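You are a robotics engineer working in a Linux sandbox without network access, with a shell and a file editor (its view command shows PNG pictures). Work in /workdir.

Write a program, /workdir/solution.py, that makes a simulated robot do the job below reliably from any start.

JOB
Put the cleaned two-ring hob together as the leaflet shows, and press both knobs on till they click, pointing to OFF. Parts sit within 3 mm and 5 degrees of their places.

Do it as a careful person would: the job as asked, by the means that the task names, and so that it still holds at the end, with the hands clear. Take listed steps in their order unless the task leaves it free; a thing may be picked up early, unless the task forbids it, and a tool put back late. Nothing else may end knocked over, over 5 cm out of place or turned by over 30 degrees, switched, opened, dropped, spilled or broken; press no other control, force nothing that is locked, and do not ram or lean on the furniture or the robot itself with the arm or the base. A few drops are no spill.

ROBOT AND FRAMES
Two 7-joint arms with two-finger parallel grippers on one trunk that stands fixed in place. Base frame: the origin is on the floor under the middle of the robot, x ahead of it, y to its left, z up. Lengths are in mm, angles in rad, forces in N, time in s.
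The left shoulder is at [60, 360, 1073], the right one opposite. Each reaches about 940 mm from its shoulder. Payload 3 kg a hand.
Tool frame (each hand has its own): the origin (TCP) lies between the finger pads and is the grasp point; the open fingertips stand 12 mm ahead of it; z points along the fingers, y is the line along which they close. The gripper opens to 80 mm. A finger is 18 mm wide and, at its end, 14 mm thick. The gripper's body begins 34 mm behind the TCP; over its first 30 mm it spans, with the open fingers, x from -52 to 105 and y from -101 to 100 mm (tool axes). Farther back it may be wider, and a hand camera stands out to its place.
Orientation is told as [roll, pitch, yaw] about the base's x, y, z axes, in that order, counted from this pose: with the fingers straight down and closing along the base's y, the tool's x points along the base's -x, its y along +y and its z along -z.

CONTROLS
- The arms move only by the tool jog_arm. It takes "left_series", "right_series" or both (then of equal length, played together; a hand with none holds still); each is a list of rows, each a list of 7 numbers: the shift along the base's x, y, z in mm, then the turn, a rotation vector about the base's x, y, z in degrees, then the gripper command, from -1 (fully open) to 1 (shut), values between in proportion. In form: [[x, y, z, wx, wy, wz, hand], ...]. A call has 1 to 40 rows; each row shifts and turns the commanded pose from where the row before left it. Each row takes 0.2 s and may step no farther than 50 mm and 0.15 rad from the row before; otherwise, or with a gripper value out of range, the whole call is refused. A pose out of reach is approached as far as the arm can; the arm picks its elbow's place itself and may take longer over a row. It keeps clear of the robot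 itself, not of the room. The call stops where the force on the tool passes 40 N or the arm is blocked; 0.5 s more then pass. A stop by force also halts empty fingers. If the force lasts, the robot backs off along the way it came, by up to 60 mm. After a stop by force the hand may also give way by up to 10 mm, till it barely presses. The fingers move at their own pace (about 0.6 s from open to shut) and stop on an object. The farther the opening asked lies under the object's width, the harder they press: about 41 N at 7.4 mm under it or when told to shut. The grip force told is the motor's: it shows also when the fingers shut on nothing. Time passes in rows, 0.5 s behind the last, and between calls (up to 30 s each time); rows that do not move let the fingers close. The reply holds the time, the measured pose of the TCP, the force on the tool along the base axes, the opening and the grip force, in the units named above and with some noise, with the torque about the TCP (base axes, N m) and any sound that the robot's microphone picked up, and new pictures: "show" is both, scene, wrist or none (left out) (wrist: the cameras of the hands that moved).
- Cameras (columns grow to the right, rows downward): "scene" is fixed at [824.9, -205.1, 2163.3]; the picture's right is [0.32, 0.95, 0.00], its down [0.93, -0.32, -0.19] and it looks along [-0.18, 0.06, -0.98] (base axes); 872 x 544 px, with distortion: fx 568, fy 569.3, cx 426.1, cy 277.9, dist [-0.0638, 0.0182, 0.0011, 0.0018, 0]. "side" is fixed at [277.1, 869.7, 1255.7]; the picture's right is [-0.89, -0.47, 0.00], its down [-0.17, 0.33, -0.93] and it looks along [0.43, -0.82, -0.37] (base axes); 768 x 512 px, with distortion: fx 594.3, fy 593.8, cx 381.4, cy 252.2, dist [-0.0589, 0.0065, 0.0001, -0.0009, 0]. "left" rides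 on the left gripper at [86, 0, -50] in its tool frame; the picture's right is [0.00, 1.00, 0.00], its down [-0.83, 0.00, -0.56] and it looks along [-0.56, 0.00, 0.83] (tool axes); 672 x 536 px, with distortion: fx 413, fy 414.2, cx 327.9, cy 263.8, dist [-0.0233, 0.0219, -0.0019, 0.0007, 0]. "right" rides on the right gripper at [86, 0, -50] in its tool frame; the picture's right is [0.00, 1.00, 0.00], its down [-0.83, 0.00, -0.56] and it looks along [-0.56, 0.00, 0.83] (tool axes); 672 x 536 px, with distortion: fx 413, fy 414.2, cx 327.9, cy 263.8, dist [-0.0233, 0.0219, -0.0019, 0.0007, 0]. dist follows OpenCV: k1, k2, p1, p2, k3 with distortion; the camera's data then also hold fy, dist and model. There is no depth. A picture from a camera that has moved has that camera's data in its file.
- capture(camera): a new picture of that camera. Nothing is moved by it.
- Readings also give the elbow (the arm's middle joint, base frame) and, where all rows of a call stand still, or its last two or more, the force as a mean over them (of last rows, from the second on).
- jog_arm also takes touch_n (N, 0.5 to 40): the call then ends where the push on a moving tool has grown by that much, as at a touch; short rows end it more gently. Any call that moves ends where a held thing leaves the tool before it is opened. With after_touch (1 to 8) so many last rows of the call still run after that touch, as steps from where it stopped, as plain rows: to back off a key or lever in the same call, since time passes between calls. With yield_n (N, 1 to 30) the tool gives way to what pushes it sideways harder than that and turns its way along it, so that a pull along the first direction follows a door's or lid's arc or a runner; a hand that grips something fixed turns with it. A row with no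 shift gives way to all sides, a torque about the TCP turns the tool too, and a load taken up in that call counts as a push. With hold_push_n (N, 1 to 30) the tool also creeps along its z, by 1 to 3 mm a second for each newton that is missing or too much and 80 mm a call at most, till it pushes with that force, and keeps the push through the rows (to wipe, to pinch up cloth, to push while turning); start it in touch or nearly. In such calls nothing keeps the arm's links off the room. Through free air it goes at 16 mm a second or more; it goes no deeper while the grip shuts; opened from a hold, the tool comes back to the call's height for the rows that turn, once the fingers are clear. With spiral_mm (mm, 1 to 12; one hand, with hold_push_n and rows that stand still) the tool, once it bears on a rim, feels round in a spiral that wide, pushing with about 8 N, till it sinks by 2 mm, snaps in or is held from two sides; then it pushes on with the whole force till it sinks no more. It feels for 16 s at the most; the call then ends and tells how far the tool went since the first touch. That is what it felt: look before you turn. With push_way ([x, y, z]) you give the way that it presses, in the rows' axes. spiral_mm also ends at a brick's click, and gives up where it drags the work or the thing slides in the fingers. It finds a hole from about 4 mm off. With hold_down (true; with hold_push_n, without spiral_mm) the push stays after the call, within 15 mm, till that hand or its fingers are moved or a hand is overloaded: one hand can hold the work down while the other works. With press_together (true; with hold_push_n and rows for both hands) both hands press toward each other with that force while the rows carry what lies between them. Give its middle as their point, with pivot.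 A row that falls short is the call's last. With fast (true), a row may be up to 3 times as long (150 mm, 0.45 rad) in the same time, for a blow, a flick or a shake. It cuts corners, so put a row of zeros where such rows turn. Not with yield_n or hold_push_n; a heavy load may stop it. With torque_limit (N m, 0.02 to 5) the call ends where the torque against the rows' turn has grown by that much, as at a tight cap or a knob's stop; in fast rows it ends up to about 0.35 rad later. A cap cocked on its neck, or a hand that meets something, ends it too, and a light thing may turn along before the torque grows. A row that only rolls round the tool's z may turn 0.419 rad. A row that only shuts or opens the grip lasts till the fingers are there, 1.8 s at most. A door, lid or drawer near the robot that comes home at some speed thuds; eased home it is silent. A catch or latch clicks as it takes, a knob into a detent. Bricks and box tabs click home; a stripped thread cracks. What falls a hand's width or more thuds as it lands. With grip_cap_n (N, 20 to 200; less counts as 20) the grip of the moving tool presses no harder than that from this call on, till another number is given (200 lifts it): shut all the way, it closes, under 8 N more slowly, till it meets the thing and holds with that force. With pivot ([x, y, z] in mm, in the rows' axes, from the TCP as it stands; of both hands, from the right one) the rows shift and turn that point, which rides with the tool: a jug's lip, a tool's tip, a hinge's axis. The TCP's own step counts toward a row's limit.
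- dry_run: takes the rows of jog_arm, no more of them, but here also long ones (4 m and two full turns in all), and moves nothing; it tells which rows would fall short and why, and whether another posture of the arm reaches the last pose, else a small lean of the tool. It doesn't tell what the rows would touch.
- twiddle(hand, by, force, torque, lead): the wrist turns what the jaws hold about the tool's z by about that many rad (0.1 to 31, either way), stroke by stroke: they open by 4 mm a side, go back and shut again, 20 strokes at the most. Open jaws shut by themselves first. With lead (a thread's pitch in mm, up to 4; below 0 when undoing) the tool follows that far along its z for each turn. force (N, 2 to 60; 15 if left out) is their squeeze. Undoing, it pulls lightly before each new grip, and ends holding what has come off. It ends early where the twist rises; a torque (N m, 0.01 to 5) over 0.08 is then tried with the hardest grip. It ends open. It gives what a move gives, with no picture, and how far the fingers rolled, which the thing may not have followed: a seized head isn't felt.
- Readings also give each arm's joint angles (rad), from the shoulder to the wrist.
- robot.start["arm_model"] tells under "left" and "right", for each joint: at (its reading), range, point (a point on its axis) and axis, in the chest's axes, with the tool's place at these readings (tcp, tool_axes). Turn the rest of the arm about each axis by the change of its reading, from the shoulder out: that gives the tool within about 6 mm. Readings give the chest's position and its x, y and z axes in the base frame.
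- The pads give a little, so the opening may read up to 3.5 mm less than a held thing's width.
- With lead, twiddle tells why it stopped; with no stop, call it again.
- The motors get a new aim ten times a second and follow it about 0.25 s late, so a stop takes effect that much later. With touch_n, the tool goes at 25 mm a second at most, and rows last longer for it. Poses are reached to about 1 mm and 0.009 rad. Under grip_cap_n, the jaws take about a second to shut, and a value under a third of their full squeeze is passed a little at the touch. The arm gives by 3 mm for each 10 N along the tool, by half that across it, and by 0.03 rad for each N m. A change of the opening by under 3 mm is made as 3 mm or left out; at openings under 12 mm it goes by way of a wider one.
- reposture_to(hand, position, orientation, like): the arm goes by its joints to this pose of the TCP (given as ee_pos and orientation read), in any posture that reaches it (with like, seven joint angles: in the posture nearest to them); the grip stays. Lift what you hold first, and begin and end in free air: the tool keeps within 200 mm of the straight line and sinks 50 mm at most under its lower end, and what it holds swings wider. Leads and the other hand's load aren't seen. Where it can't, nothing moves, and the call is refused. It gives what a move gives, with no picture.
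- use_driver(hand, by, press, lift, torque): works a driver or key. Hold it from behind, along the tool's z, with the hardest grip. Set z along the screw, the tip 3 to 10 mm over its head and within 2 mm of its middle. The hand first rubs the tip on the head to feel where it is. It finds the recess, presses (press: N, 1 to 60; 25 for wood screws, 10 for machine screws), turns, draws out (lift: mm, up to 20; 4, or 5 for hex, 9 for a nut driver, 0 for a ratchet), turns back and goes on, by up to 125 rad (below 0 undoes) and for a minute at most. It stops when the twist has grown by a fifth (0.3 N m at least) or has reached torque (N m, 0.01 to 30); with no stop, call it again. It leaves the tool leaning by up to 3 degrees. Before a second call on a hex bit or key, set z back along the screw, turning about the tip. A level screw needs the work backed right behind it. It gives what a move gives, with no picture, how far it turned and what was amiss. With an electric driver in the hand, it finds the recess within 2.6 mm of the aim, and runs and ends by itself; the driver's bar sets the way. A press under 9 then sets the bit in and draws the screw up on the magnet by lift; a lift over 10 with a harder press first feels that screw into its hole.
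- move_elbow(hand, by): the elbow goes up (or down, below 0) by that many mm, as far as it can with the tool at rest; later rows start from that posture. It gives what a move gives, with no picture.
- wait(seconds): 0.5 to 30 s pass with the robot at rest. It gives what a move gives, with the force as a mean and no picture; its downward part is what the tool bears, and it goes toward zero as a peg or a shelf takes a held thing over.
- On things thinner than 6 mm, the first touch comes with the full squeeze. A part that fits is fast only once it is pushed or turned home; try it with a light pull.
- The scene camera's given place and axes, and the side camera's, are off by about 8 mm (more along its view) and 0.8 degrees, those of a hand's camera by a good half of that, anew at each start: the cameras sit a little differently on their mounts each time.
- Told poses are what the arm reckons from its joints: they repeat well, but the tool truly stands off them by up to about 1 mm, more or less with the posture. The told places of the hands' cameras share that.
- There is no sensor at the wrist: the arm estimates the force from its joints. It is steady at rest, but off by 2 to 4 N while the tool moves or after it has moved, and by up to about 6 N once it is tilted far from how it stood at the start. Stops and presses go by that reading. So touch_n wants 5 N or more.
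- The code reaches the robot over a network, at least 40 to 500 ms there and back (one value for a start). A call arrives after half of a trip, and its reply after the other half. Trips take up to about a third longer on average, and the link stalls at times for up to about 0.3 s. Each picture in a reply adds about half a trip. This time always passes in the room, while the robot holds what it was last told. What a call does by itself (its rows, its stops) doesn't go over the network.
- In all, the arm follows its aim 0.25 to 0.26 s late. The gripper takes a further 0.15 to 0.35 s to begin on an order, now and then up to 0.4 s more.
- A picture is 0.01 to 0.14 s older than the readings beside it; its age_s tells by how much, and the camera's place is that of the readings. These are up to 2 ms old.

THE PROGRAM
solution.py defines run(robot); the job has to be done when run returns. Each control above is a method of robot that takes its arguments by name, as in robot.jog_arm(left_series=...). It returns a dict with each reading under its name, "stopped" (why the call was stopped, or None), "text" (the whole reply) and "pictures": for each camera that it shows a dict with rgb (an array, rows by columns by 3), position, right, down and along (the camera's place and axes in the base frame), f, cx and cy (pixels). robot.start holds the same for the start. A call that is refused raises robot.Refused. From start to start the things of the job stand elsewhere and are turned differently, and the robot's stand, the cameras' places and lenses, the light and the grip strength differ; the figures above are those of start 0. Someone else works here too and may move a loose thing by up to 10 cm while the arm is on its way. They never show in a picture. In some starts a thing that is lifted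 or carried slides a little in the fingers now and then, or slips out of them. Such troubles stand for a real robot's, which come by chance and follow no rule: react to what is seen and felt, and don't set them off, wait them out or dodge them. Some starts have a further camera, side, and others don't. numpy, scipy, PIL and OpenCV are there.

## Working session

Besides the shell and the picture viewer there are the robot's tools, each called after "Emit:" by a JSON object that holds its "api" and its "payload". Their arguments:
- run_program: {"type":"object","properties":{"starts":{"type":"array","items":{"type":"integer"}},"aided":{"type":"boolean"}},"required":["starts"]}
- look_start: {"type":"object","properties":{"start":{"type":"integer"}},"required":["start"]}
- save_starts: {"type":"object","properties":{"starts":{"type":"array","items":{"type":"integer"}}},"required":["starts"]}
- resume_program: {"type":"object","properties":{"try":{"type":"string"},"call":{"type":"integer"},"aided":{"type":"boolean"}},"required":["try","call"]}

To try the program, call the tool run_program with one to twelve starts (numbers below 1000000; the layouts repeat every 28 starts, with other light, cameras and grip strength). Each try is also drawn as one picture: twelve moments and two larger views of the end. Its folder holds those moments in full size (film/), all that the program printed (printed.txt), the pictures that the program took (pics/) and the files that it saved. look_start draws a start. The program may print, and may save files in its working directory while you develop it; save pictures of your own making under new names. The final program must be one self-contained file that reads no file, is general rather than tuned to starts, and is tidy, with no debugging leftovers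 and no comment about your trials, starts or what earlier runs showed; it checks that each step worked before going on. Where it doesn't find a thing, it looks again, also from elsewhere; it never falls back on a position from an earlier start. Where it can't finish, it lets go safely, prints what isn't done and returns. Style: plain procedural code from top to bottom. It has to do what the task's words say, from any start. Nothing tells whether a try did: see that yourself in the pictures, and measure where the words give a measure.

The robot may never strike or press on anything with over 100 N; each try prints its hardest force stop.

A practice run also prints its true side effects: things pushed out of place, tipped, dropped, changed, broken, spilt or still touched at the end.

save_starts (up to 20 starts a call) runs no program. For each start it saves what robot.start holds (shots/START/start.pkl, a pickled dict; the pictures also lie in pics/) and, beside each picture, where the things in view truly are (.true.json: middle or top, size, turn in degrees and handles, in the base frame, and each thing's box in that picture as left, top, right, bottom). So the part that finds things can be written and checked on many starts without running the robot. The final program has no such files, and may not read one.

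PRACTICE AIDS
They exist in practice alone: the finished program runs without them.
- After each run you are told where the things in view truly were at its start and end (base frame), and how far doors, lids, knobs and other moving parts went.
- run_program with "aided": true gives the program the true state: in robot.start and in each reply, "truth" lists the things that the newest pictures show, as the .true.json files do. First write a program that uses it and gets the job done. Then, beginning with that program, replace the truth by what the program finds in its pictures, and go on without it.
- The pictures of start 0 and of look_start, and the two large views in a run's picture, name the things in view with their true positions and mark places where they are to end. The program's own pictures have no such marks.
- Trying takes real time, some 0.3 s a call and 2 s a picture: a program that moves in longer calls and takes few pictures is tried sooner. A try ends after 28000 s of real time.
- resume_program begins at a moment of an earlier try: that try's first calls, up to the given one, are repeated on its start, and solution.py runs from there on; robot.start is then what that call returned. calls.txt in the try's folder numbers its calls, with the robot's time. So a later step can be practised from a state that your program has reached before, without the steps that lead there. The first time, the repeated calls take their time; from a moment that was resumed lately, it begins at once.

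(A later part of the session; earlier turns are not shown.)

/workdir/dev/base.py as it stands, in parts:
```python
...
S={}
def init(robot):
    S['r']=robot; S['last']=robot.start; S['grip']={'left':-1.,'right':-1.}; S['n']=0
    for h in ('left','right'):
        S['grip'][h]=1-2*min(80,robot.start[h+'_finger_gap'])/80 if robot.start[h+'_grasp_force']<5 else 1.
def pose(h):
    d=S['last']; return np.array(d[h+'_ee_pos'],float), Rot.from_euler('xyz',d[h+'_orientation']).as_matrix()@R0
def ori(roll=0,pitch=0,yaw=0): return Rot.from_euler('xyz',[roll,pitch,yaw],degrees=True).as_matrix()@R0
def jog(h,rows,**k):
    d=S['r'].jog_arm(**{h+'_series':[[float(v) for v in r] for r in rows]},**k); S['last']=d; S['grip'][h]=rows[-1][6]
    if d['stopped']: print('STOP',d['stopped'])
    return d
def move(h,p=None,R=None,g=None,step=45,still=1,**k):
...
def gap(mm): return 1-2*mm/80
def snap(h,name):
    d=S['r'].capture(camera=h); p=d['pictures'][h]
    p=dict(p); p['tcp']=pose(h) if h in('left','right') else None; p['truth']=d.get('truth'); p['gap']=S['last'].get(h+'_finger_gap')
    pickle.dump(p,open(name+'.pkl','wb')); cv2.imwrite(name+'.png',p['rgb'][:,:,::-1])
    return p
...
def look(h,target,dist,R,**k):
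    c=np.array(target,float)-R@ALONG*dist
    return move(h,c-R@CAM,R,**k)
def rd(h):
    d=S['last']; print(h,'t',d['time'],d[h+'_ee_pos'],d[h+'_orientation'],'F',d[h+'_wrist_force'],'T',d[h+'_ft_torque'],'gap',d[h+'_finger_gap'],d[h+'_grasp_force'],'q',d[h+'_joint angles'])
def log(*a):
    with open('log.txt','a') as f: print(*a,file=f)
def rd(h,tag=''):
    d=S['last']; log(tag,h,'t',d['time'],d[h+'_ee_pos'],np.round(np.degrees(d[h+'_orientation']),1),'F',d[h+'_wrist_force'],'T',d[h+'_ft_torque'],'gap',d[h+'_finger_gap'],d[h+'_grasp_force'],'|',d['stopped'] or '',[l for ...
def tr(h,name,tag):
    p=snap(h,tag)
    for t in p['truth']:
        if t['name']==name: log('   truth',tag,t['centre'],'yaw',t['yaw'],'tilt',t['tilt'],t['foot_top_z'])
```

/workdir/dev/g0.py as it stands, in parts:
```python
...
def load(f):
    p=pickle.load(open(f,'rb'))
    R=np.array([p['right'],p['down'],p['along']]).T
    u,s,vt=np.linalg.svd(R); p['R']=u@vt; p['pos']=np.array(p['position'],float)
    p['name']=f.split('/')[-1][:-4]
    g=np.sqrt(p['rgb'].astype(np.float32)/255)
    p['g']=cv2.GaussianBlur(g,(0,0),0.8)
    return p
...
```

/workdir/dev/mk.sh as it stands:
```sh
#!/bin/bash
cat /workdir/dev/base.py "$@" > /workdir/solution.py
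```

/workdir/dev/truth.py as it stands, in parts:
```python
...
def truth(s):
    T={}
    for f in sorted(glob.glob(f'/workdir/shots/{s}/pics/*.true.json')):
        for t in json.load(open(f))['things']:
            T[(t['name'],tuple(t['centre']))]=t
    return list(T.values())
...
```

```bash
cd /workdir; cat dev/g1.py; cat dev/fit_hob.py; cat dev/e5.py; cat dev/truth.py; cat dev/mv.py; cat dev/mont.py
```

```text
from g0 import *
def inside(sol,Q):
    r=np.hypot(Q[...,0],Q[...,1]); z=Q[...,2]; m=np.zeros(r.shape,bool); e=0.25
    for s in sol:
        z0,z1,i0,i1,o0,o1=s; t=(z-z0)/(z1-z0)
        m|=(z>z0-0.01)&(z<z1-e)&(r>i0+(i1-i0)*t+(e if i0>0 else -1))&(r<o0+(o1-o0)*t-e)
    return m
def visible(sol,P,c):
    d=c-P; d/=np.linalg.norm(d,axis=1)[:,None]
    st=np.r_[np.arange(1,12,.7),np.arange(12,120,1.5)]
    return ~inside(sol,P[:,None]+d[:,None]*st[None,:,None]).any(1)
def circ(r,z,n=72):
    a=(np.arange(n)+.5)*2*np.pi/n
    return np.c_[r*np.cos(a),r*np.sin(a),np.full(n,z)],np.c_[-np.sin(a),np.cos(a),0*a]
def seg(a,b,n=8):
    a=np.array(a,float);b=np.array(b,float); t=(np.arange(n)+1)/(n+1)
    return a+(b-a)*t[:,None],np.tile((b-a)/np.linalg.norm(b-a),(n,1))
def search(p,uv,nrm,L):
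    s=np.arange(-L-1,L+1.01,.5); tn=np.c_[-nrm[:,1],nrm[:,0]]
    pr=0
    for k in(-1.5,0,1.5):
        q=(uv[:,None]+nrm[:,None]*s[None,:,None]+tn[:,None]*k).astype(np.float32)
        pr=pr+cv2.remap(p['g'],q[...,0],q[...,1],cv2.INTER_CUBIC,borderMode=cv2.BORDER_REPLICATE)/3
    g=np.linalg.norm(pr[:,2:]-pr[:,:-2],axis=2); s=s[1:-1]
    pk=(g[:,1:-1]>=g[:,2:])&(g[:,1:-1]>=g[:,:-2])
    sc=np.where(pk,np.sqrt(g[:,1:-1])*np.exp(-.5*(s[1:-1]/(L*.6))**2),0)
    k=sc.argmax(1)+1; i=np.arange(len(k))
    a,b,c=g[i,k-1],g[i,k],g[i,k+1]
    off=s[k]+.5*np.clip(.5*(a-c)/(a-2*b+c-1e-9),-.5,.5)
    return off,np.where(sc.max(1)>0,b,0)
def fit(par,free,build,views,Ls,prior={},verbose=True):
    """build(par,view)-> list of (origin,R,curves,solids); he from par[hand+'he0..5']"""
    def he(par,p): return np.array([par.get(p['hand']+str(i),0.) for i in range(6)])
    def pts(par,p,vis=False):
        Ps=[];Ts=[];Vs=[];I=[]
        for j,(o,R,cur,sol) in enumerate(build(par,p)):
            P=np.vstack([c[0] for c in cur]);T=np.vstack([c[1] for c in cur])
            I+= [(j,i) for i,c in enumerate(cur) for _ in c[0]]
            if vis: Vs.append(visible(sol,P,(cam(p,he(par,p))[0]-o)@R))
            Ps.append(P@R.T+o);Ts.append(T@R.T)
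        return np.vstack(Ps),np.vstack(Ts),(np.concatenate(Vs) if vis else None),np.array(I)
    par=dict(par)
    for L in Ls:
        obs=[]
        for p in views:
            P,T,v,I=pts(par,p,True); uv=proj(p,P,he(par,p)); t=proj(p,P+T*.1,he(par,p))-uv; t/=np.linalg.norm(t,axis=1)[:,None]; n=np.c_[t[:,1],-t[:,0]]
            v&=(uv[:,0]>5)&(uv[:,0]<666)&(uv[:,1]>5)&(uv[:,1]<530)&~((uv[:,1]>380)&(abs(uv[:,0]-328)>125))
            off,g=search(p,uv,n,L); v&=g>0.006
            obs.append((v,(uv+n*off[:,None])[v],n[v],np.sqrt(np.minimum(g[v]/.03,1)),I[v]))
        def res(x):
            q=dict(par);q.update(zip(free,x))
            r=[((proj(p,pts(q,p)[0][v],he(q,p))-u)*n).sum(1)*w for p,(v,u,n,w,_) in zip(views,obs)]
            return np.concatenate(r+[[(q[k]-m)/s for k,(m,s) in prior.items()]])
        r=least_squares(res,[par[k] for k in free],loss='cauchy',f_scale=max(.4,L/5),max_nfev=8)
        par.update(zip(free,r.x))
    if verbose: print('med',np.median(abs(r.fun)).round(3),' '.join('%s=%.2f'%(k,par[k]) for k in free))
    ims=[]
    for p in views:
        P,T,v,I=pts(par,p,True); uv=proj(p,P,he(par,p)); ims.append((p,uv[v]))
    return par,ims
def show(ims,f,cols=3,size=600):
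    out=[]
    for p,uv in ims:
        uv=uv[(uv[:,0]>0)&(uv[:,0]<672)&(uv[:,1]>0)&(uv[:,1]<536)]
        lo=uv.min(0);hi=uv.max(0);c=(lo+hi)/2;h=(hi-lo).max()/2+10;s=size/2/h
        M=np.array([[s,0,size/2-c[0]*s],[0,s,size/2-c[1]*s]])
        im=cv2.warpAffine((255*(p['rgb'][:,:,::-1]/255.)**.7).astype(np.uint8),M,(size,size),flags=cv2.INTER_CUBIC)
        for u in uv@M[:,:2].T+M[:,2]: cv2.circle(im,(int(u[0]*8),int(u[1]*8)),9,(0,0,255),-1,cv2.LINE_AA,3)
        cv2.putText(im,p['name'],(3,12),0,.45,(0,255,255),1); out.append(im)
    while len(out)%cols: out.append(out[0]*0)
    cv2.imwrite(f,np.vstack([np.hstack(out[i:i+cols]) for i in range(0,len(out),cols)]))
D='/workdir/runs/004_start0/'
def V(n):
    p=load(D+'v_'+n+'.pkl'); p['hand']='L' if n.split('_')[0] in('lsup','lpan','shead','lring','lcap','lknob') else 'R'; return p
I3=np.eye(3)
CAM0=np.array([86.2,0,-51.1]); RC0=Rot.from_rotvec([-26.82,-26.82,87.1],degrees=True).as_matrix()
def retcp(p):
    p['Rt']=p['R']@RC0.T; p['t']=p['tcp'][0]; p['pos']=p['t']+p['Rt']@CAM0; return p
def C(s,h,n):
    p=retcp(load(f'/workdir/runs/005_start{s}/c_{h}_{n}.pkl')); p['hand']=f'{h[0].upper()}{s}_'; p['s']=s; return p
def Rz(a): return Rot.from_euler('z',a,degrees=True).as_matrix()
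HE0=dict(zip(['L%d'%i for i in range(6)]+['R%d'%i for i in range(6)],[7.26,1.88,3.71,-2.2,3.0,7.1,.97,.26,1.6,-4.9,-12,1.8]))
def W(n): return retcp(V(n))
def he0(p): return np.array([HE0[p['hand']+str(i)] for i in range(6)])
def section(p,c,f,half=40,zr=(-3,32),res=.1,ang=None):
    # warp onto the vertical plane through the axis, facing the camera, with a mm grid
    o,_=cam(p,he0(p)); d=np.array(c[:2])-o[:2]; d/=np.linalg.norm(d)
    if ang is not None: d=np.array([np.cos(ang),np.sin(ang)])
    u=np.array([-d[1],d[0],0]); a=np.arange(-half,half,res); z=np.arange(zr[1],zr[0],-res)
    P=np.array(c)+a[None,:,None]*u+z[:,None,None]*np.array([0,0,1.])
    uv=proj(p,P,he0(p)).astype(np.float32); im=cv2.remap((255*(p['rgb'][:,:,::-1]/255.)**.6).astype(np.uint8),uv[...,0],uv[...,1],cv2.INTER_CUBIC)
    st=5 if half<50 else 10
    for x in range(-half//st*st,half,st):
        for y in range(0,zr[1],st):
            cv2.drawMarker(im,(int((x+half)/res),int((zr[1]-y)/res)),(0,0,255) if x==0 or y==0 else (0,255,255),0,5)
    cv2.putText(im,p['name'],(3,12),0,.45,(0,255,255),1)
    return im
import sys; sys.path.insert(0,'/workdir/dev')
from g1 import *
import g1
HY={0:-130,1:-80,2:-80,10:-180}
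def base(q,k,o):
    R,Ri,Ro,h,ht=q[k+'R'],q[k+'Ri'],q[k+'Ro'],q['h'],q['ht']
    Rt=q[k+'Rt']; h2=q['h2']
    return (o+[0,q[k+'y'],0],I3,[circ(R,h,48),circ(Rt,h2,48),circ(Ri,ht,36),circ(Ro,ht,36)],[(0,h,0,0,R,R),(h,h2,0,0,R,Rt),(h2,ht,Ri,Ri,Ro,Ro)])
def wash(q,k,o):
    return (o+[q['wx'],k*q['wy'],0],I3,[circ(q['wr'],q['wh'],36)],[(0,q['wh'],0,0,q['wr'],q['wr']),(0,13,0,0,3.5,3.5)])
def fing(q,p):
    cur=[]
    for s in(1,-1):
        P=lambda x,dy,z:[x,s*(p['gap']/2+dy),z]
        w=q['fw']
        cur+=[seg(P(q['fxt'],1.5,q['fzt']),P(q['fxt'],8,q['fzt']),6),seg(P(w,q['fb'],q['fzr']+14),P(w,q['fb'],q['fzr']),8),seg(P(-w,1,q['fzr']),P(-w,7,q['fzr']),6),seg(P(w,q['fc'],q['fzr']),P(-w,q['fc'],q['fzr']),8)]
    return (p['t'],p['Rt'],cur,[])
def build(q,p):
    n=p['name']; k=p['hand']; o=np.array([q[k+'x'],q[k+'y'],q[k+'z']])
    if 'fing' in n: return [fing(q,p)]
    if 'base' in n: return [base(q,'s' if k[0]=='R' else 'l',o)]
    return [wash(q,1,o),wash(q,-1,o)]
G=dict(h=2.5,h2=6,ht=17,sy=-135,ly=130,sR=33,sRt=31,lR=39,lRt=37,sRi=10,sRo=13,lRi=12,lRo=15,wx=-128,wy=39,wr=10.7,wh=.8,fw=8.5,fxt=7.5,fzt=11.5,fb=9.4,fzr=-4.7,fc=8)
if __name__=='__main__':
  src=open('/workdir/dev/g1.py').read().replace("&~((uv[:,1]>380)&(abs(uv[:,0]-328)>125))","&(('fing' in p['name'])|~((uv[:,1]>380)&(abs(uv[:,0]-328)>125)))")
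  exec(src,g1.__dict__); fit=g1.fit
  ALL=dict(G); VV=[]; PR={}
  for s in(0,1,2,10):
    for h in('left','right'):
        k=f'{h[0].upper()}{s}_'
        par=dict(G); par.update({k+'x':729,k+'y':HY[s],k+'z':898}); par.update({k+str(i):0. for i in range(6)})
        pr={k+str(i):(0,4 if i<3 else 8) for i in range(6)}
        free=[x for x in par if x.startswith(k)]
        vs=[C(s,h,f'fing_{g}') for g in(80,56,30,8)]+[C(s,h,f'base_{i}') for i in range(6)]+[C(s,h,f'spin_{i}') for i in range(5)]
        # coarse: shift search on the finger picture
        best=None
        p=vs[2]; o,R,cur,_=fing(par,p); P=np.vstack([c[0] for c in cur])@R.T+o; T=np.vstack([c[1] for c in cur])@R.T
        uv=proj(p,P); t=proj(p,P+T*.1)-uv; t/=np.linalg.norm(t,axis=1)[:,None]
        g=cv2.GaussianBlur(p['g'].mean(2),(0,0),1.5); gx=cv2.Sobel(g,-1,1,0); gy=cv2.Sobel(g,-1,0,1)
        for du in range(-35,36):
            for dv in range(-35,36):
                u=np.round(uv+[du,dv]).astype(int); u[:,1]=np.clip(u[:,1],0,535)
                sc=np.sqrt(abs(gx[u[:,1],u[:,0]]*t[:,1]-gy[u[:,1],u[:,0]]*t[:,0])).sum()
                if best is None or sc>best[0]: best=(sc,du,dv)
        par[k+'0']=-best[1]/4.6; par[k+'1']=-best[2]/4.6
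        par,ims=fit(par,free[3:],build,vs[:4],[10,8,6,4],pr,False)
        par,ims=fit(par,free[:3],build,vs[4:],[10,8,6],pr,False)
        par,ims=fit(par,free,build,vs,[6,4,3,2,2],pr)
        ALL.update({x:par[x] for x in free}); VV+=vs; PR.update(pr)
  pickle.dump(ALL,open('/tmp/all0.pkl','wb'))
  PR.update(sy=(-135,.001),ly=(130,.001),fzt=(11.5,.001),wh=(.8,.01))
  for it in range(2):
    ALL,ims=fit(ALL,list(G),build,VV,[2.5],PR)
    for j in range(8):
        vs=VV[j*15:j*15+15]; k=vs[0]['hand']; ALL,_=fit(ALL,[x for x in ALL if x.startswith(k)],build,vs,[2.5,2],PR,it==1)
  pickle.dump(ALL,open('/tmp/all.pkl','wb'))
  show([ims[i] for i in(2,4,6,10,47,49,52,56)],'/tmp/a.png',4,460)
def keep(h,name):
    p=S['r'].capture(camera=h); q=dict(p['pictures'][h]); q['truth']=p.get('truth'); q['hand']=h
    q['reading']={k:v for k,v in S['last'].items() if k.startswith(h)}
    q['rgb']=cv2.imencode('.png',q['rgb'])[1]
    pickle.dump(q,open(f'{h}_{name}.pkl','wb'))
def run(robot):
    init(robot)
    T=robot.start['truth']
    hy=[t for t in T if t['name']=='two-ring hob'][0]['centre'][1]+10
    for h,s in(('left',1),('right',-1)):
        move(h,[520,s*170,1180],ori(0,8,0),still=2); keep(h,'hob')
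    move('left',[480,430,1150],ori())
    for h,s,own,oth in(('right',-1,-135,130),('left',1,130,-135)):
        for i,(c,dist,yaw,g) in enumerate([([729,hy+own,905],145,0,80),([729,hy+own,905],145,70*s,40),([601,hy,900],140,-70*s,20),([729,hy+oth,905],145,-25*s,60)]):
            R=ori(0,0,yaw); p=np.array(c,float)-R@ALONG*dist-R@CAM
            if np.hypot(p[0]-60,p[1]-360*s)>792: p=np.array([640,hy,1020.])
            move(h,p,R,gap(g),still=5); rd(h,f'cal{i}'); keep(h,f'cal{i}')
        move(h,[600,hy,1050],g=-1,still=0)
        for i,dy in enumerate([390,590] if s>0 else [390,630]):
            move(h,[620,hy+s*dy,1090],ori(0,12,0),still=2); rd(h,f'sur{i}'); keep(h,f'sur{i}')
        move(h,[480,s*430,1150],ori())
import json,glob
def truth(s):
    T={}
    for f in sorted(glob.glob(f'/workdir/shots/{s}/pics/*.true.json')):
        for t in json.load(open(f))['things']:
            T[(t['name'],tuple(t['centre']))]=t
    return list(T.values())
if __name__=='__main__':
    names=sorted(set(t['name'] for t in truth(0)))
    for n in names:
        if n in('leaflet','two-ring hob'):continue
        print(n)
        o=[]
        for s in range(28):
            for t in truth(s):
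                if t['name']==n: o.append('%d:(%d,%d,%d y%d t%d)'%(s,*t['centre'],t['yaw'],t['tilt']))
        print('  ',' '.join(o))
        print('  ',set(tuple(t['size']) for s in range(28) for t in truth(s) if t['name']==n))
import sys, cv2, numpy as np
# montage of crops: out cols scale x0 y0 x1 y1 gamma files
out=sys.argv[1]; cols=int(sys.argv[2]); sc=float(sys.argv[3]); x0,y0,x1,y1=map(int,sys.argv[4:8]); g=float(sys.argv[8]); fs=sys.argv[9:]
ims=[]
for f in fs:
    im=cv2.imread(f)
    if im is None: continue
    im=im[y0:y1,x0:x1]; im=(255*(im/255.)**g).astype(np.uint8)
    im=cv2.resize(im,None,fx=sc,fy=sc,interpolation=cv2.INTER_AREA if sc<1 else cv2.INTER_CUBIC)
    cv2.putText(im,f.split('/')[-1][:-4],(3,12),0,0.45,(0,255,255),1)
    ims.append(im)
h=max(i.shape[0] for i in ims); w=max(i.shape[1] for i in ims)
rows=(len(ims)+cols-1)//cols
M=np.zeros((rows*h,cols*w,3),np.uint8)
for k,i in enumerate(ims):
    M[k//cols*h:k//cols*h+i.shape[0],k%cols*w:k%cols*w+i.shape[1]]=i
cv2.imwrite(out,M)
import sys, cv2, numpy as np
out=sys.argv[1]; cols=int(sys.argv[2]); sc=float(sys.argv[3]); fs=sys.argv[4:]
ims=[]
for f in fs:
    im=cv2.imread(f)
    if im is None: continue
    im=cv2.resize(im,None,fx=sc,fy=sc,interpolation=cv2.INTER_AREA if sc<1 else cv2.INTER_CUBIC)
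    cv2.putText(im,f[-32:],(3,12),0,0.4,(0,255,255),1)
    ims.append(im)
h=max(i.shape[0] for i in ims); w=max(i.shape[1] for i in ims)
rows=(len(ims)+cols-1)//cols
M=np.zeros((rows*h,cols*w,3),np.uint8)
for k,i in enumerate(ims):
    M[k//cols*h:k//cols*h+i.shape[0],k%cols*w:k%cols*w+i.shape[1]]=i
cv2.imwrite(out,M)
```

```bash
cd /workdir; python3 - <<'E'
import pickle,cv2,glob,os
for f in glob.glob('runs/007_start*/*.pkl'):
    p=pickle.load(open(f,'rb'))
    cv2.imwrite(f[:-4]+'.png',cv2.imdecode(p['rgb'],1)[:,:,::-1])
E
d=runs/007_start5; python3 dev/mont.py /tmp/a.png 4 0.72 $d/left_hob.png $d/right_hob.png $d/left_cal0.png $d/left_cal1.png $d/left_cal2.png $d/left_cal3.png $d/right_cal0.png $d/right_cal3.png $d/left_sur0.png $d/left_sur1.png $d/right_sur0.png $d/right_sur1.png; ls start0/pics
```

```text
000_left.json
000_left.png
000_right.json
000_right.png
000_scene.json
000_scene.png
000_side.json
000_side.png
```

View /tmp/a.png

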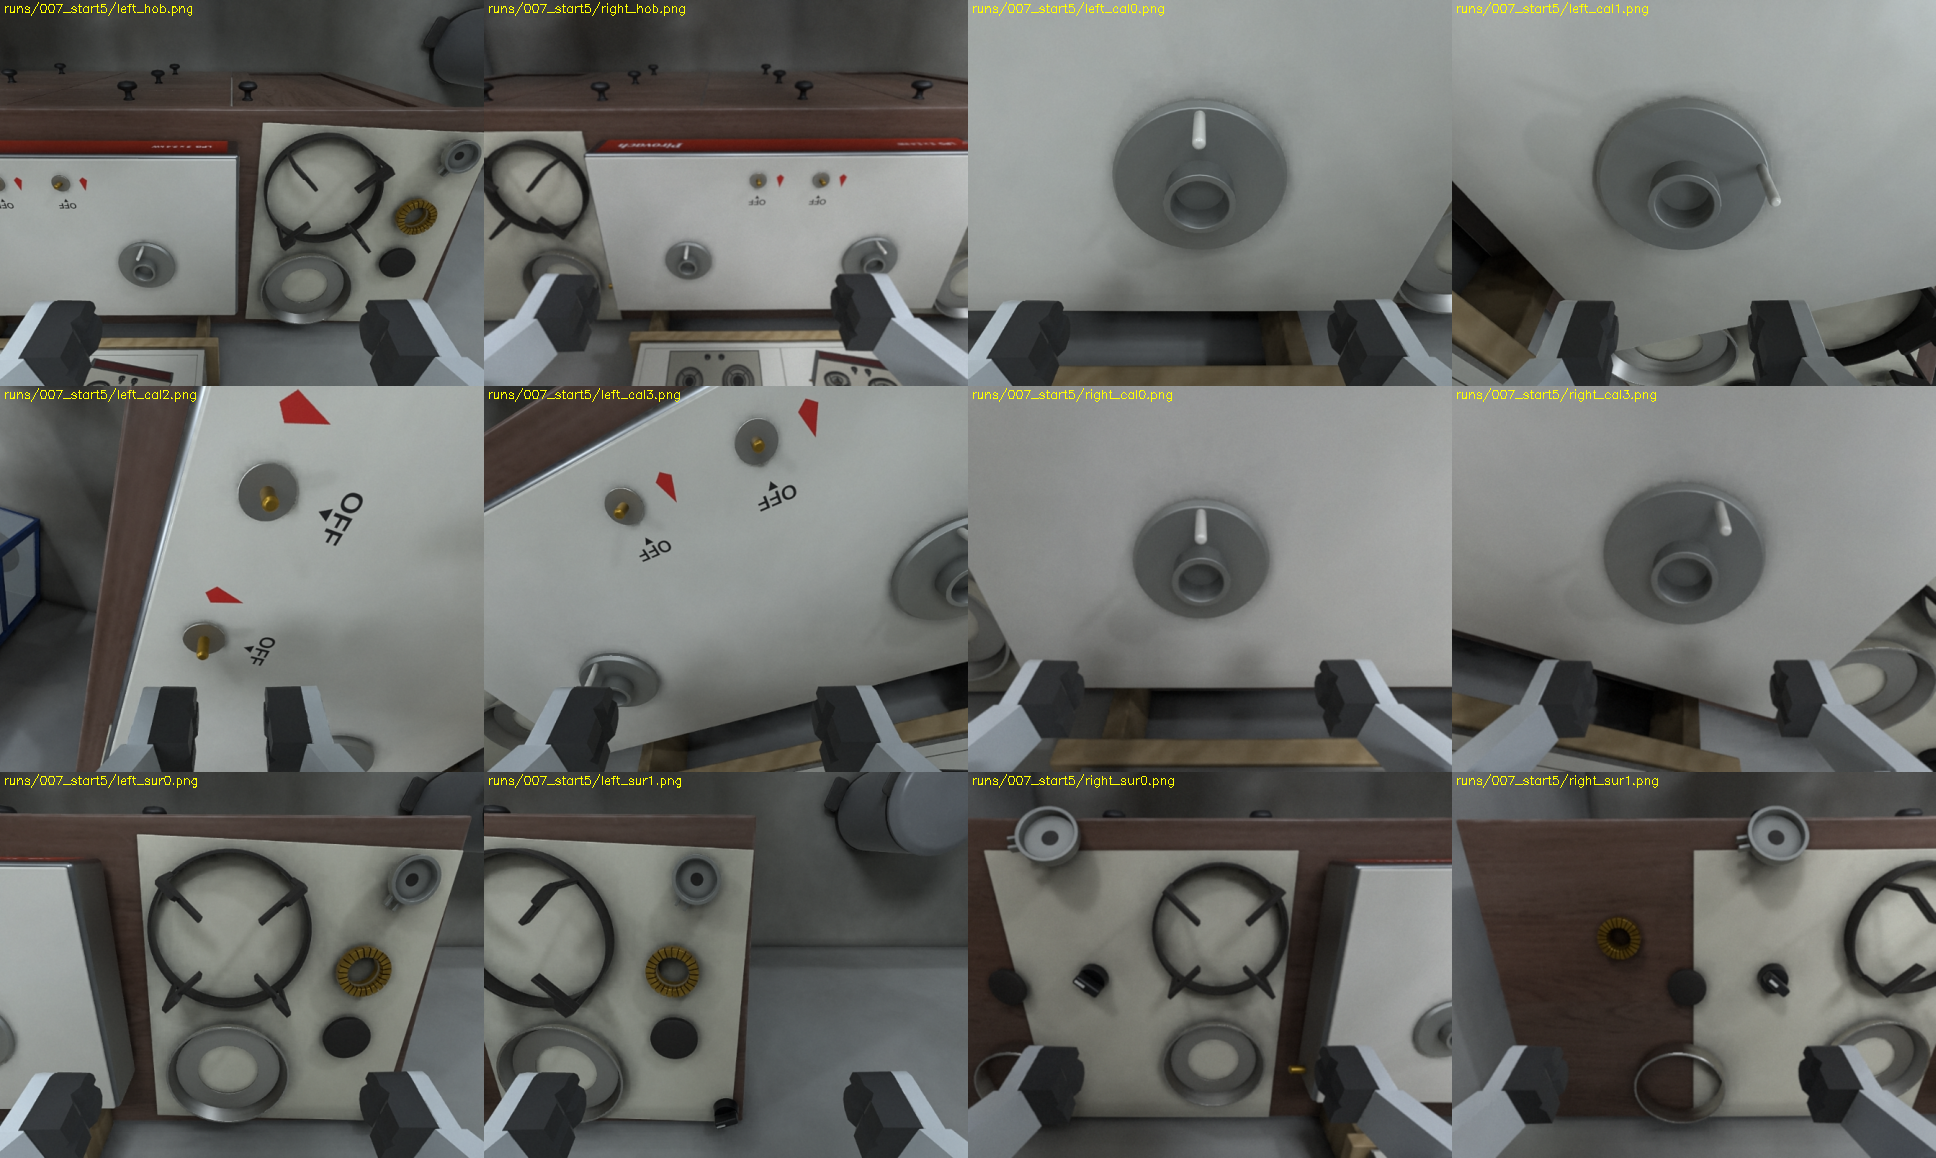

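View /workdir/start0/pics/000_scene.png

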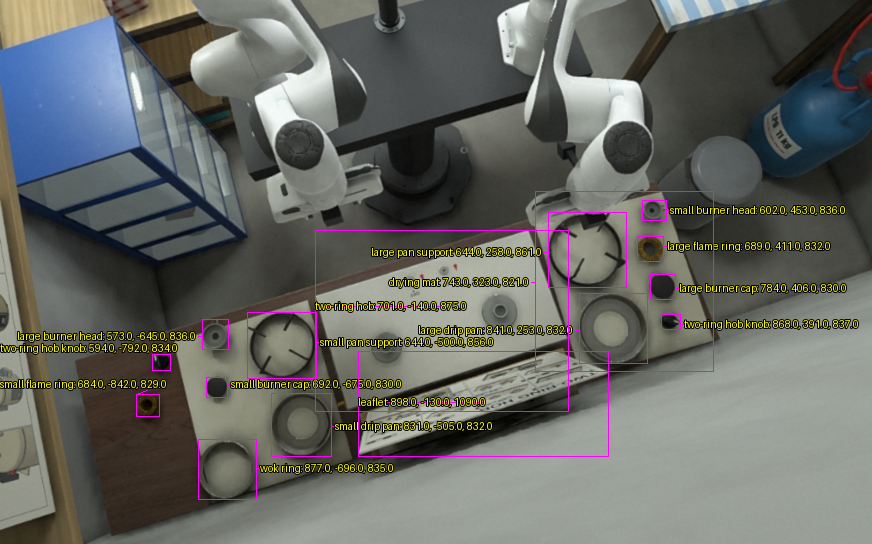

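```bash
cd /workdir; python3 - <<'E'
import sys; sys.path.insert(0,'dev')
from truth import truth
for s in (2,0):
  for t in truth(s): print(t['name'],t['centre'],t['yaw'],t['tilt'],t['size'],t.get('foot_top_z'))
print(truth(2)[0])
E
cat runs/006_start2/log.txt | head -30; tail -5 runs/006_start2/printed.txt | cut -c1-600; python3 - <<'E'
import pickle
d=pickle.load(open('/workdir/shots/2/start.pkl','rb'))
print(d.keys()); print(d['arm_model'])
E
```

```text
large drip pan [851.0, 305.0, 832.0] -90.0 0 [162.0, 162.0, 18.0] [823.0, 841.0]
large burner head [597.0, -598.0, 836.0] -50.0 0 [60.0, 70.0, 26.0] [823.0, 849.0]
large flame ring [691.0, 455.0, 832.0] -90.0 0 [59.0, 59.0, 19.0] [823.0, 842.0]
large burner cap [789.0, 500.0, 830.0] -172.0 0 [60.0, 60.0, 14.0] [823.0, 837.0]
large pan support [654.0, 300.0, 861.0] -90.0 0 [174.0, 174.0, 76.0] [823.0, 899.0]
small drip pan [831.0, -455.0, 832.0] -90.0 0 [138.0, 138.0, 18.0] [823.0, 841.0]
small burner head [585.0, 471.0, 836.0] -49.0 0 [48.0, 58.0, 26.0] [823.0, 849.0]
small flame ring [691.0, -580.0, 832.0] -90.0 0 [47.0, 47.0, 19.0] [823.0, 842.0]
small burner cap [726.0, -655.0, 830.0] -90.0 0 [48.0, 48.0, 14.0] [823.0, 837.0]
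small pan support [644.0, -450.0, 856.0] -90.0 0 [150.0, 150.0, 66.0] [823.0, 889.0]
wok ring [873.0, -624.0, 835.0] 53.0 0 [126.0, 126.0, 24.0] [823.0, 847.0]
two-ring hob knob [901.0, 492.0, 837.0] -72.0 0 [37.0, 37.0, 29.0] [823.0, 852.0]
two-ring hob knob [608.0, -741.0, 834.0] 84.0 0 [37.0, 37.0, 29.0] [820.0, 849.0]
leaflet [898.0, -80.0, 1090.0] -90.0 0 [420.0, 95.0, 300.0] [940.0, 1240.0]
two-ring hob [701.0, -90.0, 875.0] -90.0 0 [540.0, 270.0, 110.0] [820.0, 930.0]
large drip pan [841.0, 253.0, 832.0] -93.0 0 [162.0, 162.0, 18.0] [823.0, 841.0]
large burner head [573.0, -645.0, 836.0] -103.0 0 [60.0, 70.0, 26.0] [823.0, 849.0]
large flame ring [689.0, 411.0, 832.0] -93.0 0 [59.0, 59.0, 19.0] [823.0, 842.0]
large burner cap [784.0, 406.0, 830.0] -93.0 0 [60.0, 60.0, 14.0] [823.0, 837.0]
large pan support [644.0, 258.0, 861.0] -93.0 0 [174.0, 174.0, 76.0] [823.0, 899.0]
small drip pan [831.0, -505.0, 832.0] -90.0 0 [138.0, 138.0, 18.0] [823.0, 841.0]
small burner head [602.0, 453.0, 836.0] 177.0 0 [48.0, 58.0, 26.0] [823.0, 849.0]
small flame ring [684.0, -842.0, 829.0] -112.0 0 [47.0, 47.0, 19.0] [820.0, 839.0]
small burner cap [692.0, -675.0, 830.0] 140.0 0 [48.0, 48.0, 14.0] [823.0, 837.0]
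small pan support [644.0, -500.0, 856.0] -90.0 0 [150.0, 150.0, 66.0] [823.0, 889.0]
wok ring [877.0, -696.0, 835.0] 154.0 0 [126.0, 126.0, 24.0] [823.0, 847.0]
two-ring hob knob [868.0, 391.0, 837.0] -38.0 0 [37.0, 37.0, 29.0] [823.0, 852.0]
two-ring hob knob [594.0, -792.0, 834.0] 91.0 0 [37.0, 37.0, 29.0] [820.0, 849.0]
two-ring hob [701.0, -140.0, 875.0] -90.0 0 [540.0, 270.0, 110.0] [820.0, 930.0]
drying mat [743.0, 323.0, 821.0] -93.0 0 [335.0, 385.0, 3.0] [820.0, 823.0]
leaflet [898.0, -130.0, 1090.0] -90.0 0 [420.0, 95.0, 300.0] [940.0, 1240.0]
{'name': 'large drip pan', 'centre': [851.0, 305.0, 832.0], 'size': [162.0, 162.0, 18.0], 'yaw': -90.0, 'tilt': 0, 'foot_top_z': [823.0, 841.0], 'box': [210, 300, 317, 357]}
at0 right t 9.0 [831.0, -518.8, 841.7] [0.  0.2 0.1] F [0.2, -1.4, -0.9] T [0.25, -0.06, 0.02] gap 34.0 0.0 |  []
shut right t 11.5 [831.3, -518.7, 843.9] [0.7 0.1 0.2] F [0.1, -1.8, 2.9] T [0.61, -0.03, 0.03] gap 5.2 36.1 |  []
   truth pan0_a [831.0, -454.0, 833.0] yaw -90.0 tilt 1 [823.0, 843.0]
up right t 14.6 [830.6, -520.0, 909.0] [0.  0.2 0.1] F [-0.1, -1.8, -1.5] T [0.16, 0.07, 0.13] gap 1.2 36.1 |  []
   truth pan0_b [830.0, -462.0, 872.0] yaw -90.0 tilt 24 [835.0, 909.0]
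time: 14.6
left_ee_pos: [479.7, 379.6, 1200.4]
left_orientation: [0.0, 0.002, 0.0]
left_wrist_force: [0.1, 2.1, 0.1]
left_mean force: [0.03, 2.17, 0.11]
left_ft_torque: [-0.29, 0.07, -0.11]
left_finger_gap: 80.0
left_grasp_force: 0.2
left_joint angles: [0.115, -0.445, -0.131, 2.189, -0.056, 1.396, 0.005]
left_elbow: [-0.9, 378.0, 1393.1]
right_ee_pos: [830.6, -520.0, 909.0]
right_orientation: [0.0, 0.003, 0.002]
right_wrist_force: [-0.1, -1.8, -1.5]
right_mean force: [-0.13, -1.76, -1.43]
right_ft_torque: [0.16, 0.07, 0.13]
right_finger_gap: 1.2
right_grasp_force: 36.1
right_joint angles: [-0.173, 1.005, -0.063, 0.922, 0.054, 1.218, -0.225]
right_elbow: [364.9, -418.1, 1173.1]
right joints allow a turn about the tool's z of: [2.443, -3.665]
chest position: [0.0, 0.1, 1073.0]
chest axes: [[1.0, 0.0, 0.0], [0.0, 1.0, 0.0], [0.0, 0.0, 1.0]]
down right t 17.8 [832.1, -519.7, 845.0] [0.7 0.1 0.2] F [0.4, -0.9, 2.9] T [0.49, 0.03, 0.14] gap 4.8 36.0 |  []
   truth pan0_c [832.0, -454.0, 833.0] yaw -90.0 tilt 1 [823.0, 844.0]
   truth pan0_d [831.0, -454.0, 832.0] yaw -90.0 tilt 0 [823.0, 841.0]
dict_keys(['stopped', 'text', 'time', 'left_ee_pos', 'left_orientation', 'left_wrist_force', 'left_ft_torque', 'left_finger_gap', 'left_grasp_force', 'left_joint angles', 'left_elbow', 'right_ee_pos', 'right_orientation', 'right_wrist_force', 'right_ft_torque', 'right_finger_gap', 'right_grasp_force', 'right_joint angles', 'right_elbow', 'chest position', 'chest axes', 'pictures', 'arm_model'])
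{'left': {'at': [0.27402, -0.24836, 0.12846, 2.07607, 0.03334, 1.31388, 0.39043], 'range': [[-2.86234, 2.86234], [-1.72788, 1.72788], [-2.86234, 2.86234], [0.10472, 3.03687], [-2.86234, 2.86234], [-0.57596, 3.12414], [-3.64774, 2.07694]], 'point': [[60.0, 360.0, 0.0], [60.0, 360.0, 0.0], [-14.8, 381.0, 306.3], [58.7, 349.4, 326.4], [420.5, 197.7, 307.9], [420.5, 197.7, 307.9], [501.7, 164.2, 200.7]], 'axis': [[0.0, 0.0, -1.0], [0.2707, 0.9627, 0.0], [0.2366, -0.0665, -0.9693], [0.3879, 0.9212, 0.0315], [-0.894, 0.3677, 0.2559], [0.3802, 0.9249, -0.0008], [0.002, 0.0, 1.0]], 'slides': [False, False, False, False, False, False, False], 'tcp': [501.5, 164.2, 100.7], 'tool_axes': [[-1.0, -0.0004, 0.002], [-0.0004, 1.0, 0.0], [-0.002, 0.0, -1.0]]}, 'right': {'at': [0.16511, 0.01361, 0.08674, 1.87047, -0.0007, 1.25803, 0.2522], 'range': [[-2.86234, 2.86234], [-1.72788, 1.72788], [-2.86234, 2.86234], [0.10472, 3.03687], [-2.86234, 2.86234], [-0.57596, 3.12414], [-3.64774, 2.07694]], 'point': [[60.0, -360.0, 0.0], [60.0, -360.0, 0.0], [64.3, -359.3, 316.0], [144.2, -338.7, 314.8], [522.6, -241.3, 275.0], [522.6, -241.3, 275.0], [607.7, -219.4, 167.9]], 'axis': [[0.0, 0.0, 1.0], [-0.1644, 0.9864, 0.0], [0.0135, 0.0023, 0.9999], [-0.2492, 0.9685, 0.0012], [0.9212, 0.2374, -0.3082], [-0.2494, 0.9684, 0.0005], [-0.0007, 0.0003, -1.0]], 'slides': [False, False, False, False, False, False, False], 'tcp': [607.6, -219.3, 67.9], 'tool_axes': [[-1.0, 0.0001, 0.0007], [0.0001, 1.0, 0.0003], [-0.0007, 0.0003, -1.0]]}}
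```

```bash
cd /workdir; cat > dev/e6.py <<'E'
def T(name,side=0):
    return [t for t in S['r'].start['truth'] if t['name']==name and side*t['centre'][1]>=0][0]
def servo(h,p,R,n=3,tag=''):
    for i in range(n):
        move(h,p,R,still=1); rd(h,f'servo{tag} aim {np.round(p,1)}')
        if np.linalg.norm(pose(h)[0]-p)<0.35: break
def down(h,dz,step=4,touch=7,**k):
    n=int(np.ceil(dz/step)); return jog(h,[[0,0,-dz/n,0,0,0,S['grip'][h]]]*n,touch_n=touch,**k)
def grip(h,g,**k): return jog(h,[[0]*6+[g]]*5,**k)
def pp(h,name,tag,xy,zg,yaw,to,zto,yawto,w,side=0,opn=80,tilt=0,push=0):
    z0=T(name,side)['foot_top_z'][0]
    R=ori(0,0,yaw)
    move(h,[*xy,1010],R,gap(opn),still=0); move(h,[*xy,z0+zg+30]); servo(h,[*xy,z0+zg],R,tag=tag); snap(h,tag+'_0')
    grip(h,1); rd(h,tag+' shut'); tr(h,name,tag+'_1')
    move(h,[*xy,1010]); rd(h,tag+' up'); tr(h,name,tag+'_2')
    R=ori(0,0,yawto); move(h,[*to,1010],R,still=0); servo(h,[*to,zto+zg+25],R,tag=tag); tr(h,name,tag+'_3')
    down(h,45); rd(h,tag+' touch'); tr(h,name,tag+'_4')
    if push:
        d=jog(h,[[0]*6+[1]]*15,hold_push_n=push); rd(h,tag+' push'); log(d['text'][:300]); tr(h,name,tag+'_4b')
    grip(h,gap(min(80,w+12))); rd(h,tag+' open')
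    p=pose(h)[0]; move(h,[p[0],p[1],1010]); look(h,[*to,zto],150,ori(0,0,0)); tr(h,name,tag+'_5')
def run(robot):
    init(robot)
    hy=T('two-ring hob')['centre'][1]+10
    move('left',[480,430,1150],ori())
    h='right'
    p=np.array([600,-400,1050.]); move(h,p,ori()); rd(h,'a')
    for d in ([.3,0,0],[.3,0,0],[0,.5,0],[0,-.5,0],[0,0,.5],[0,0,-1],[-1,1,0],[0,0,0],[0,0,0]):
        jog(h,[[*d,0,0,0,-1],[0]*6+[-1]]); rd(h,str(d))
    t=T('large burner head'); f=np.radians(t['yaw']-90); c=np.array(t['centre'][:2])-5*np.array([np.cos(f),np.sin(f)])
    pp(h,'large burner head','head',c,24,t['yaw']+90,[729,hy+130],905,0,60)
    t=T('two-ring hob knob',-1)
    pp(h,'two-ring hob knob','knob',t['centre'][:2],25.5,t['yaw']+90-360*(t['yaw']>80)+360*(t['yaw']>80),[601.1,hy-39.1],905,0,12,side=-1,opn=35,push=25)
    move(h,[480,-430,1150],ori())
    h='left'
    pp(h,'large flame ring','ring',T('large flame ring')['centre'][:2],20.5,0,[729,hy+130],922,0,60)
    pp(h,'large burner cap','cap',T('large burner cap')['centre'][:2],18.2,0,[729,hy+130],935,0,60)
E
dev/mk.sh dev/e6.py
```

```text
(no output)
```

Emit:
{"api": "run_program", "payload": {"starts": [2], "aided": true}}

```text
start 2: the program ran to its end; ended at 152 s after 96 calls; force stops 0; side effects: none; picture: runs/008_start2/film.png
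truly, at the start (base frame, mm): large drip pan middle [851.0, 305.0, 832.0], turned -90.0 degrees; large burner head middle [597.0, -598.0, 836.0], turned -50.0 degrees; large flame ring middle [691.0, 455.0, 832.0], turned -90.0 degrees; large burner cap middle [789.0, 500.0, 830.0], turned -172.0 degrees; large pan support middle [654.0, 300.0, 861.0], turned -90.0 degrees; small drip pan middle [831.0, -455.0, 832.0], turned -90.0 degrees; small burner head middle [585.0, 471.0, 836.0], turned -49.0 degrees; small flame ring middle [691.0, -580.0, 832.0], turned -90.0 degrees; small burner cap middle [726.0, -655.0, 830.0], turned -90.0 degrees; small pan support middle [644.0, -450.0, 856.0], turned -90.0 degrees; wok ring middle [873.0, -624.0, 835.0], turned 53.0 degrees; two-ring hob knob middle [901.0, 492.0, 837.0], turned -72.0 degrees; two-ring hob knob middle [608.0, -741.0, 834.0], turned 84.0 degrees; leaflet middle [898.0, -80.0, 1090.0], turned -90.0 degrees; two-ring hob middle [701.0, -90.0, 875.0], turned -90.0 degrees
truly, at the end (base frame, mm): large drip pan middle [851.0, 305.0, 832.0], turned -90.0 degrees; large burner head middle [724.0, 50.0, 917.0], turned -90.0 degrees; large flame ring middle [729.0, 49.0, 931.0], turned -90.0 degrees; large burner cap middle [730.0, 49.0, 942.0], turned -172.0 degrees; large pan support middle [655.0, 299.0, 861.0], turned -91.0 degrees; small drip pan middle [831.0, -455.0, 832.0], turned -90.0 degrees; small burner head middle [585.0, 471.0, 836.0], turned -49.0 degrees; small flame ring middle [691.0, -580.0, 832.0], turned -90.0 degrees; small burner cap middle [726.0, -655.0, 830.0], turned -90.0 degrees; small pan support middle [644.0, -450.0, 856.0], turned -90.0 degrees; wok ring middle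 [873.0, -624.0, 835.0], turned 53.0 degrees; two-ring hob knob middle [901.0, 492.0, 837.0], turned -72.0 degrees; two-ring hob knob middle [601.0, -120.0, 915.0], turned -90.0 degrees; two-ring hob middle [701.0, -90.0, 875.0], turned -90.0 degrees; leaflet middle [898.0, -80.0, 1090.0], turned -90.0 degrees; drying mat middle [750.0, 370.0, 821.0], turned -90.0 degrees
truly, parts that move: top right dish cupboard drawer slides from 0 (shut) to 308 (open) mm: 0 at the start, 0 to 0 on the way, 0 at the end; top left dish cupboard drawer slides from 0 (shut) to 308 (open) mm: 0 at the start, 0 to 0 on the way, 0 at the end; right dish cupboard door turns from 0 (shut) to 108 (open) degrees: 0 at the start, 0 to 0 on the way, 0 at the end; left dish cupboard door turns from 0 (shut) to 108 (open) degrees: 0 at the start, 0 to 0 on the way, 0 at the end
STOP stopped in row 10 (right hand): the force on the tool changed by as much as was asked; the commanded pose now lies on the row's line, as far along as the tool got
STOP stopped in row 9 (right hand): the force on the tool changed by as much as was asked; the commanded pose now lies on the row's line, as far along as the tool got
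STOP stopped in row 10 (left hand): the force on the tool changed by as much as was asked; the commanded pose now lies on the row's line, as far along as the tool got
STOP stopped in row 9 (left hand): the force on the tool changed by as much as was asked; the commanded pose now lies on the row's line, as far along as the tool got
```

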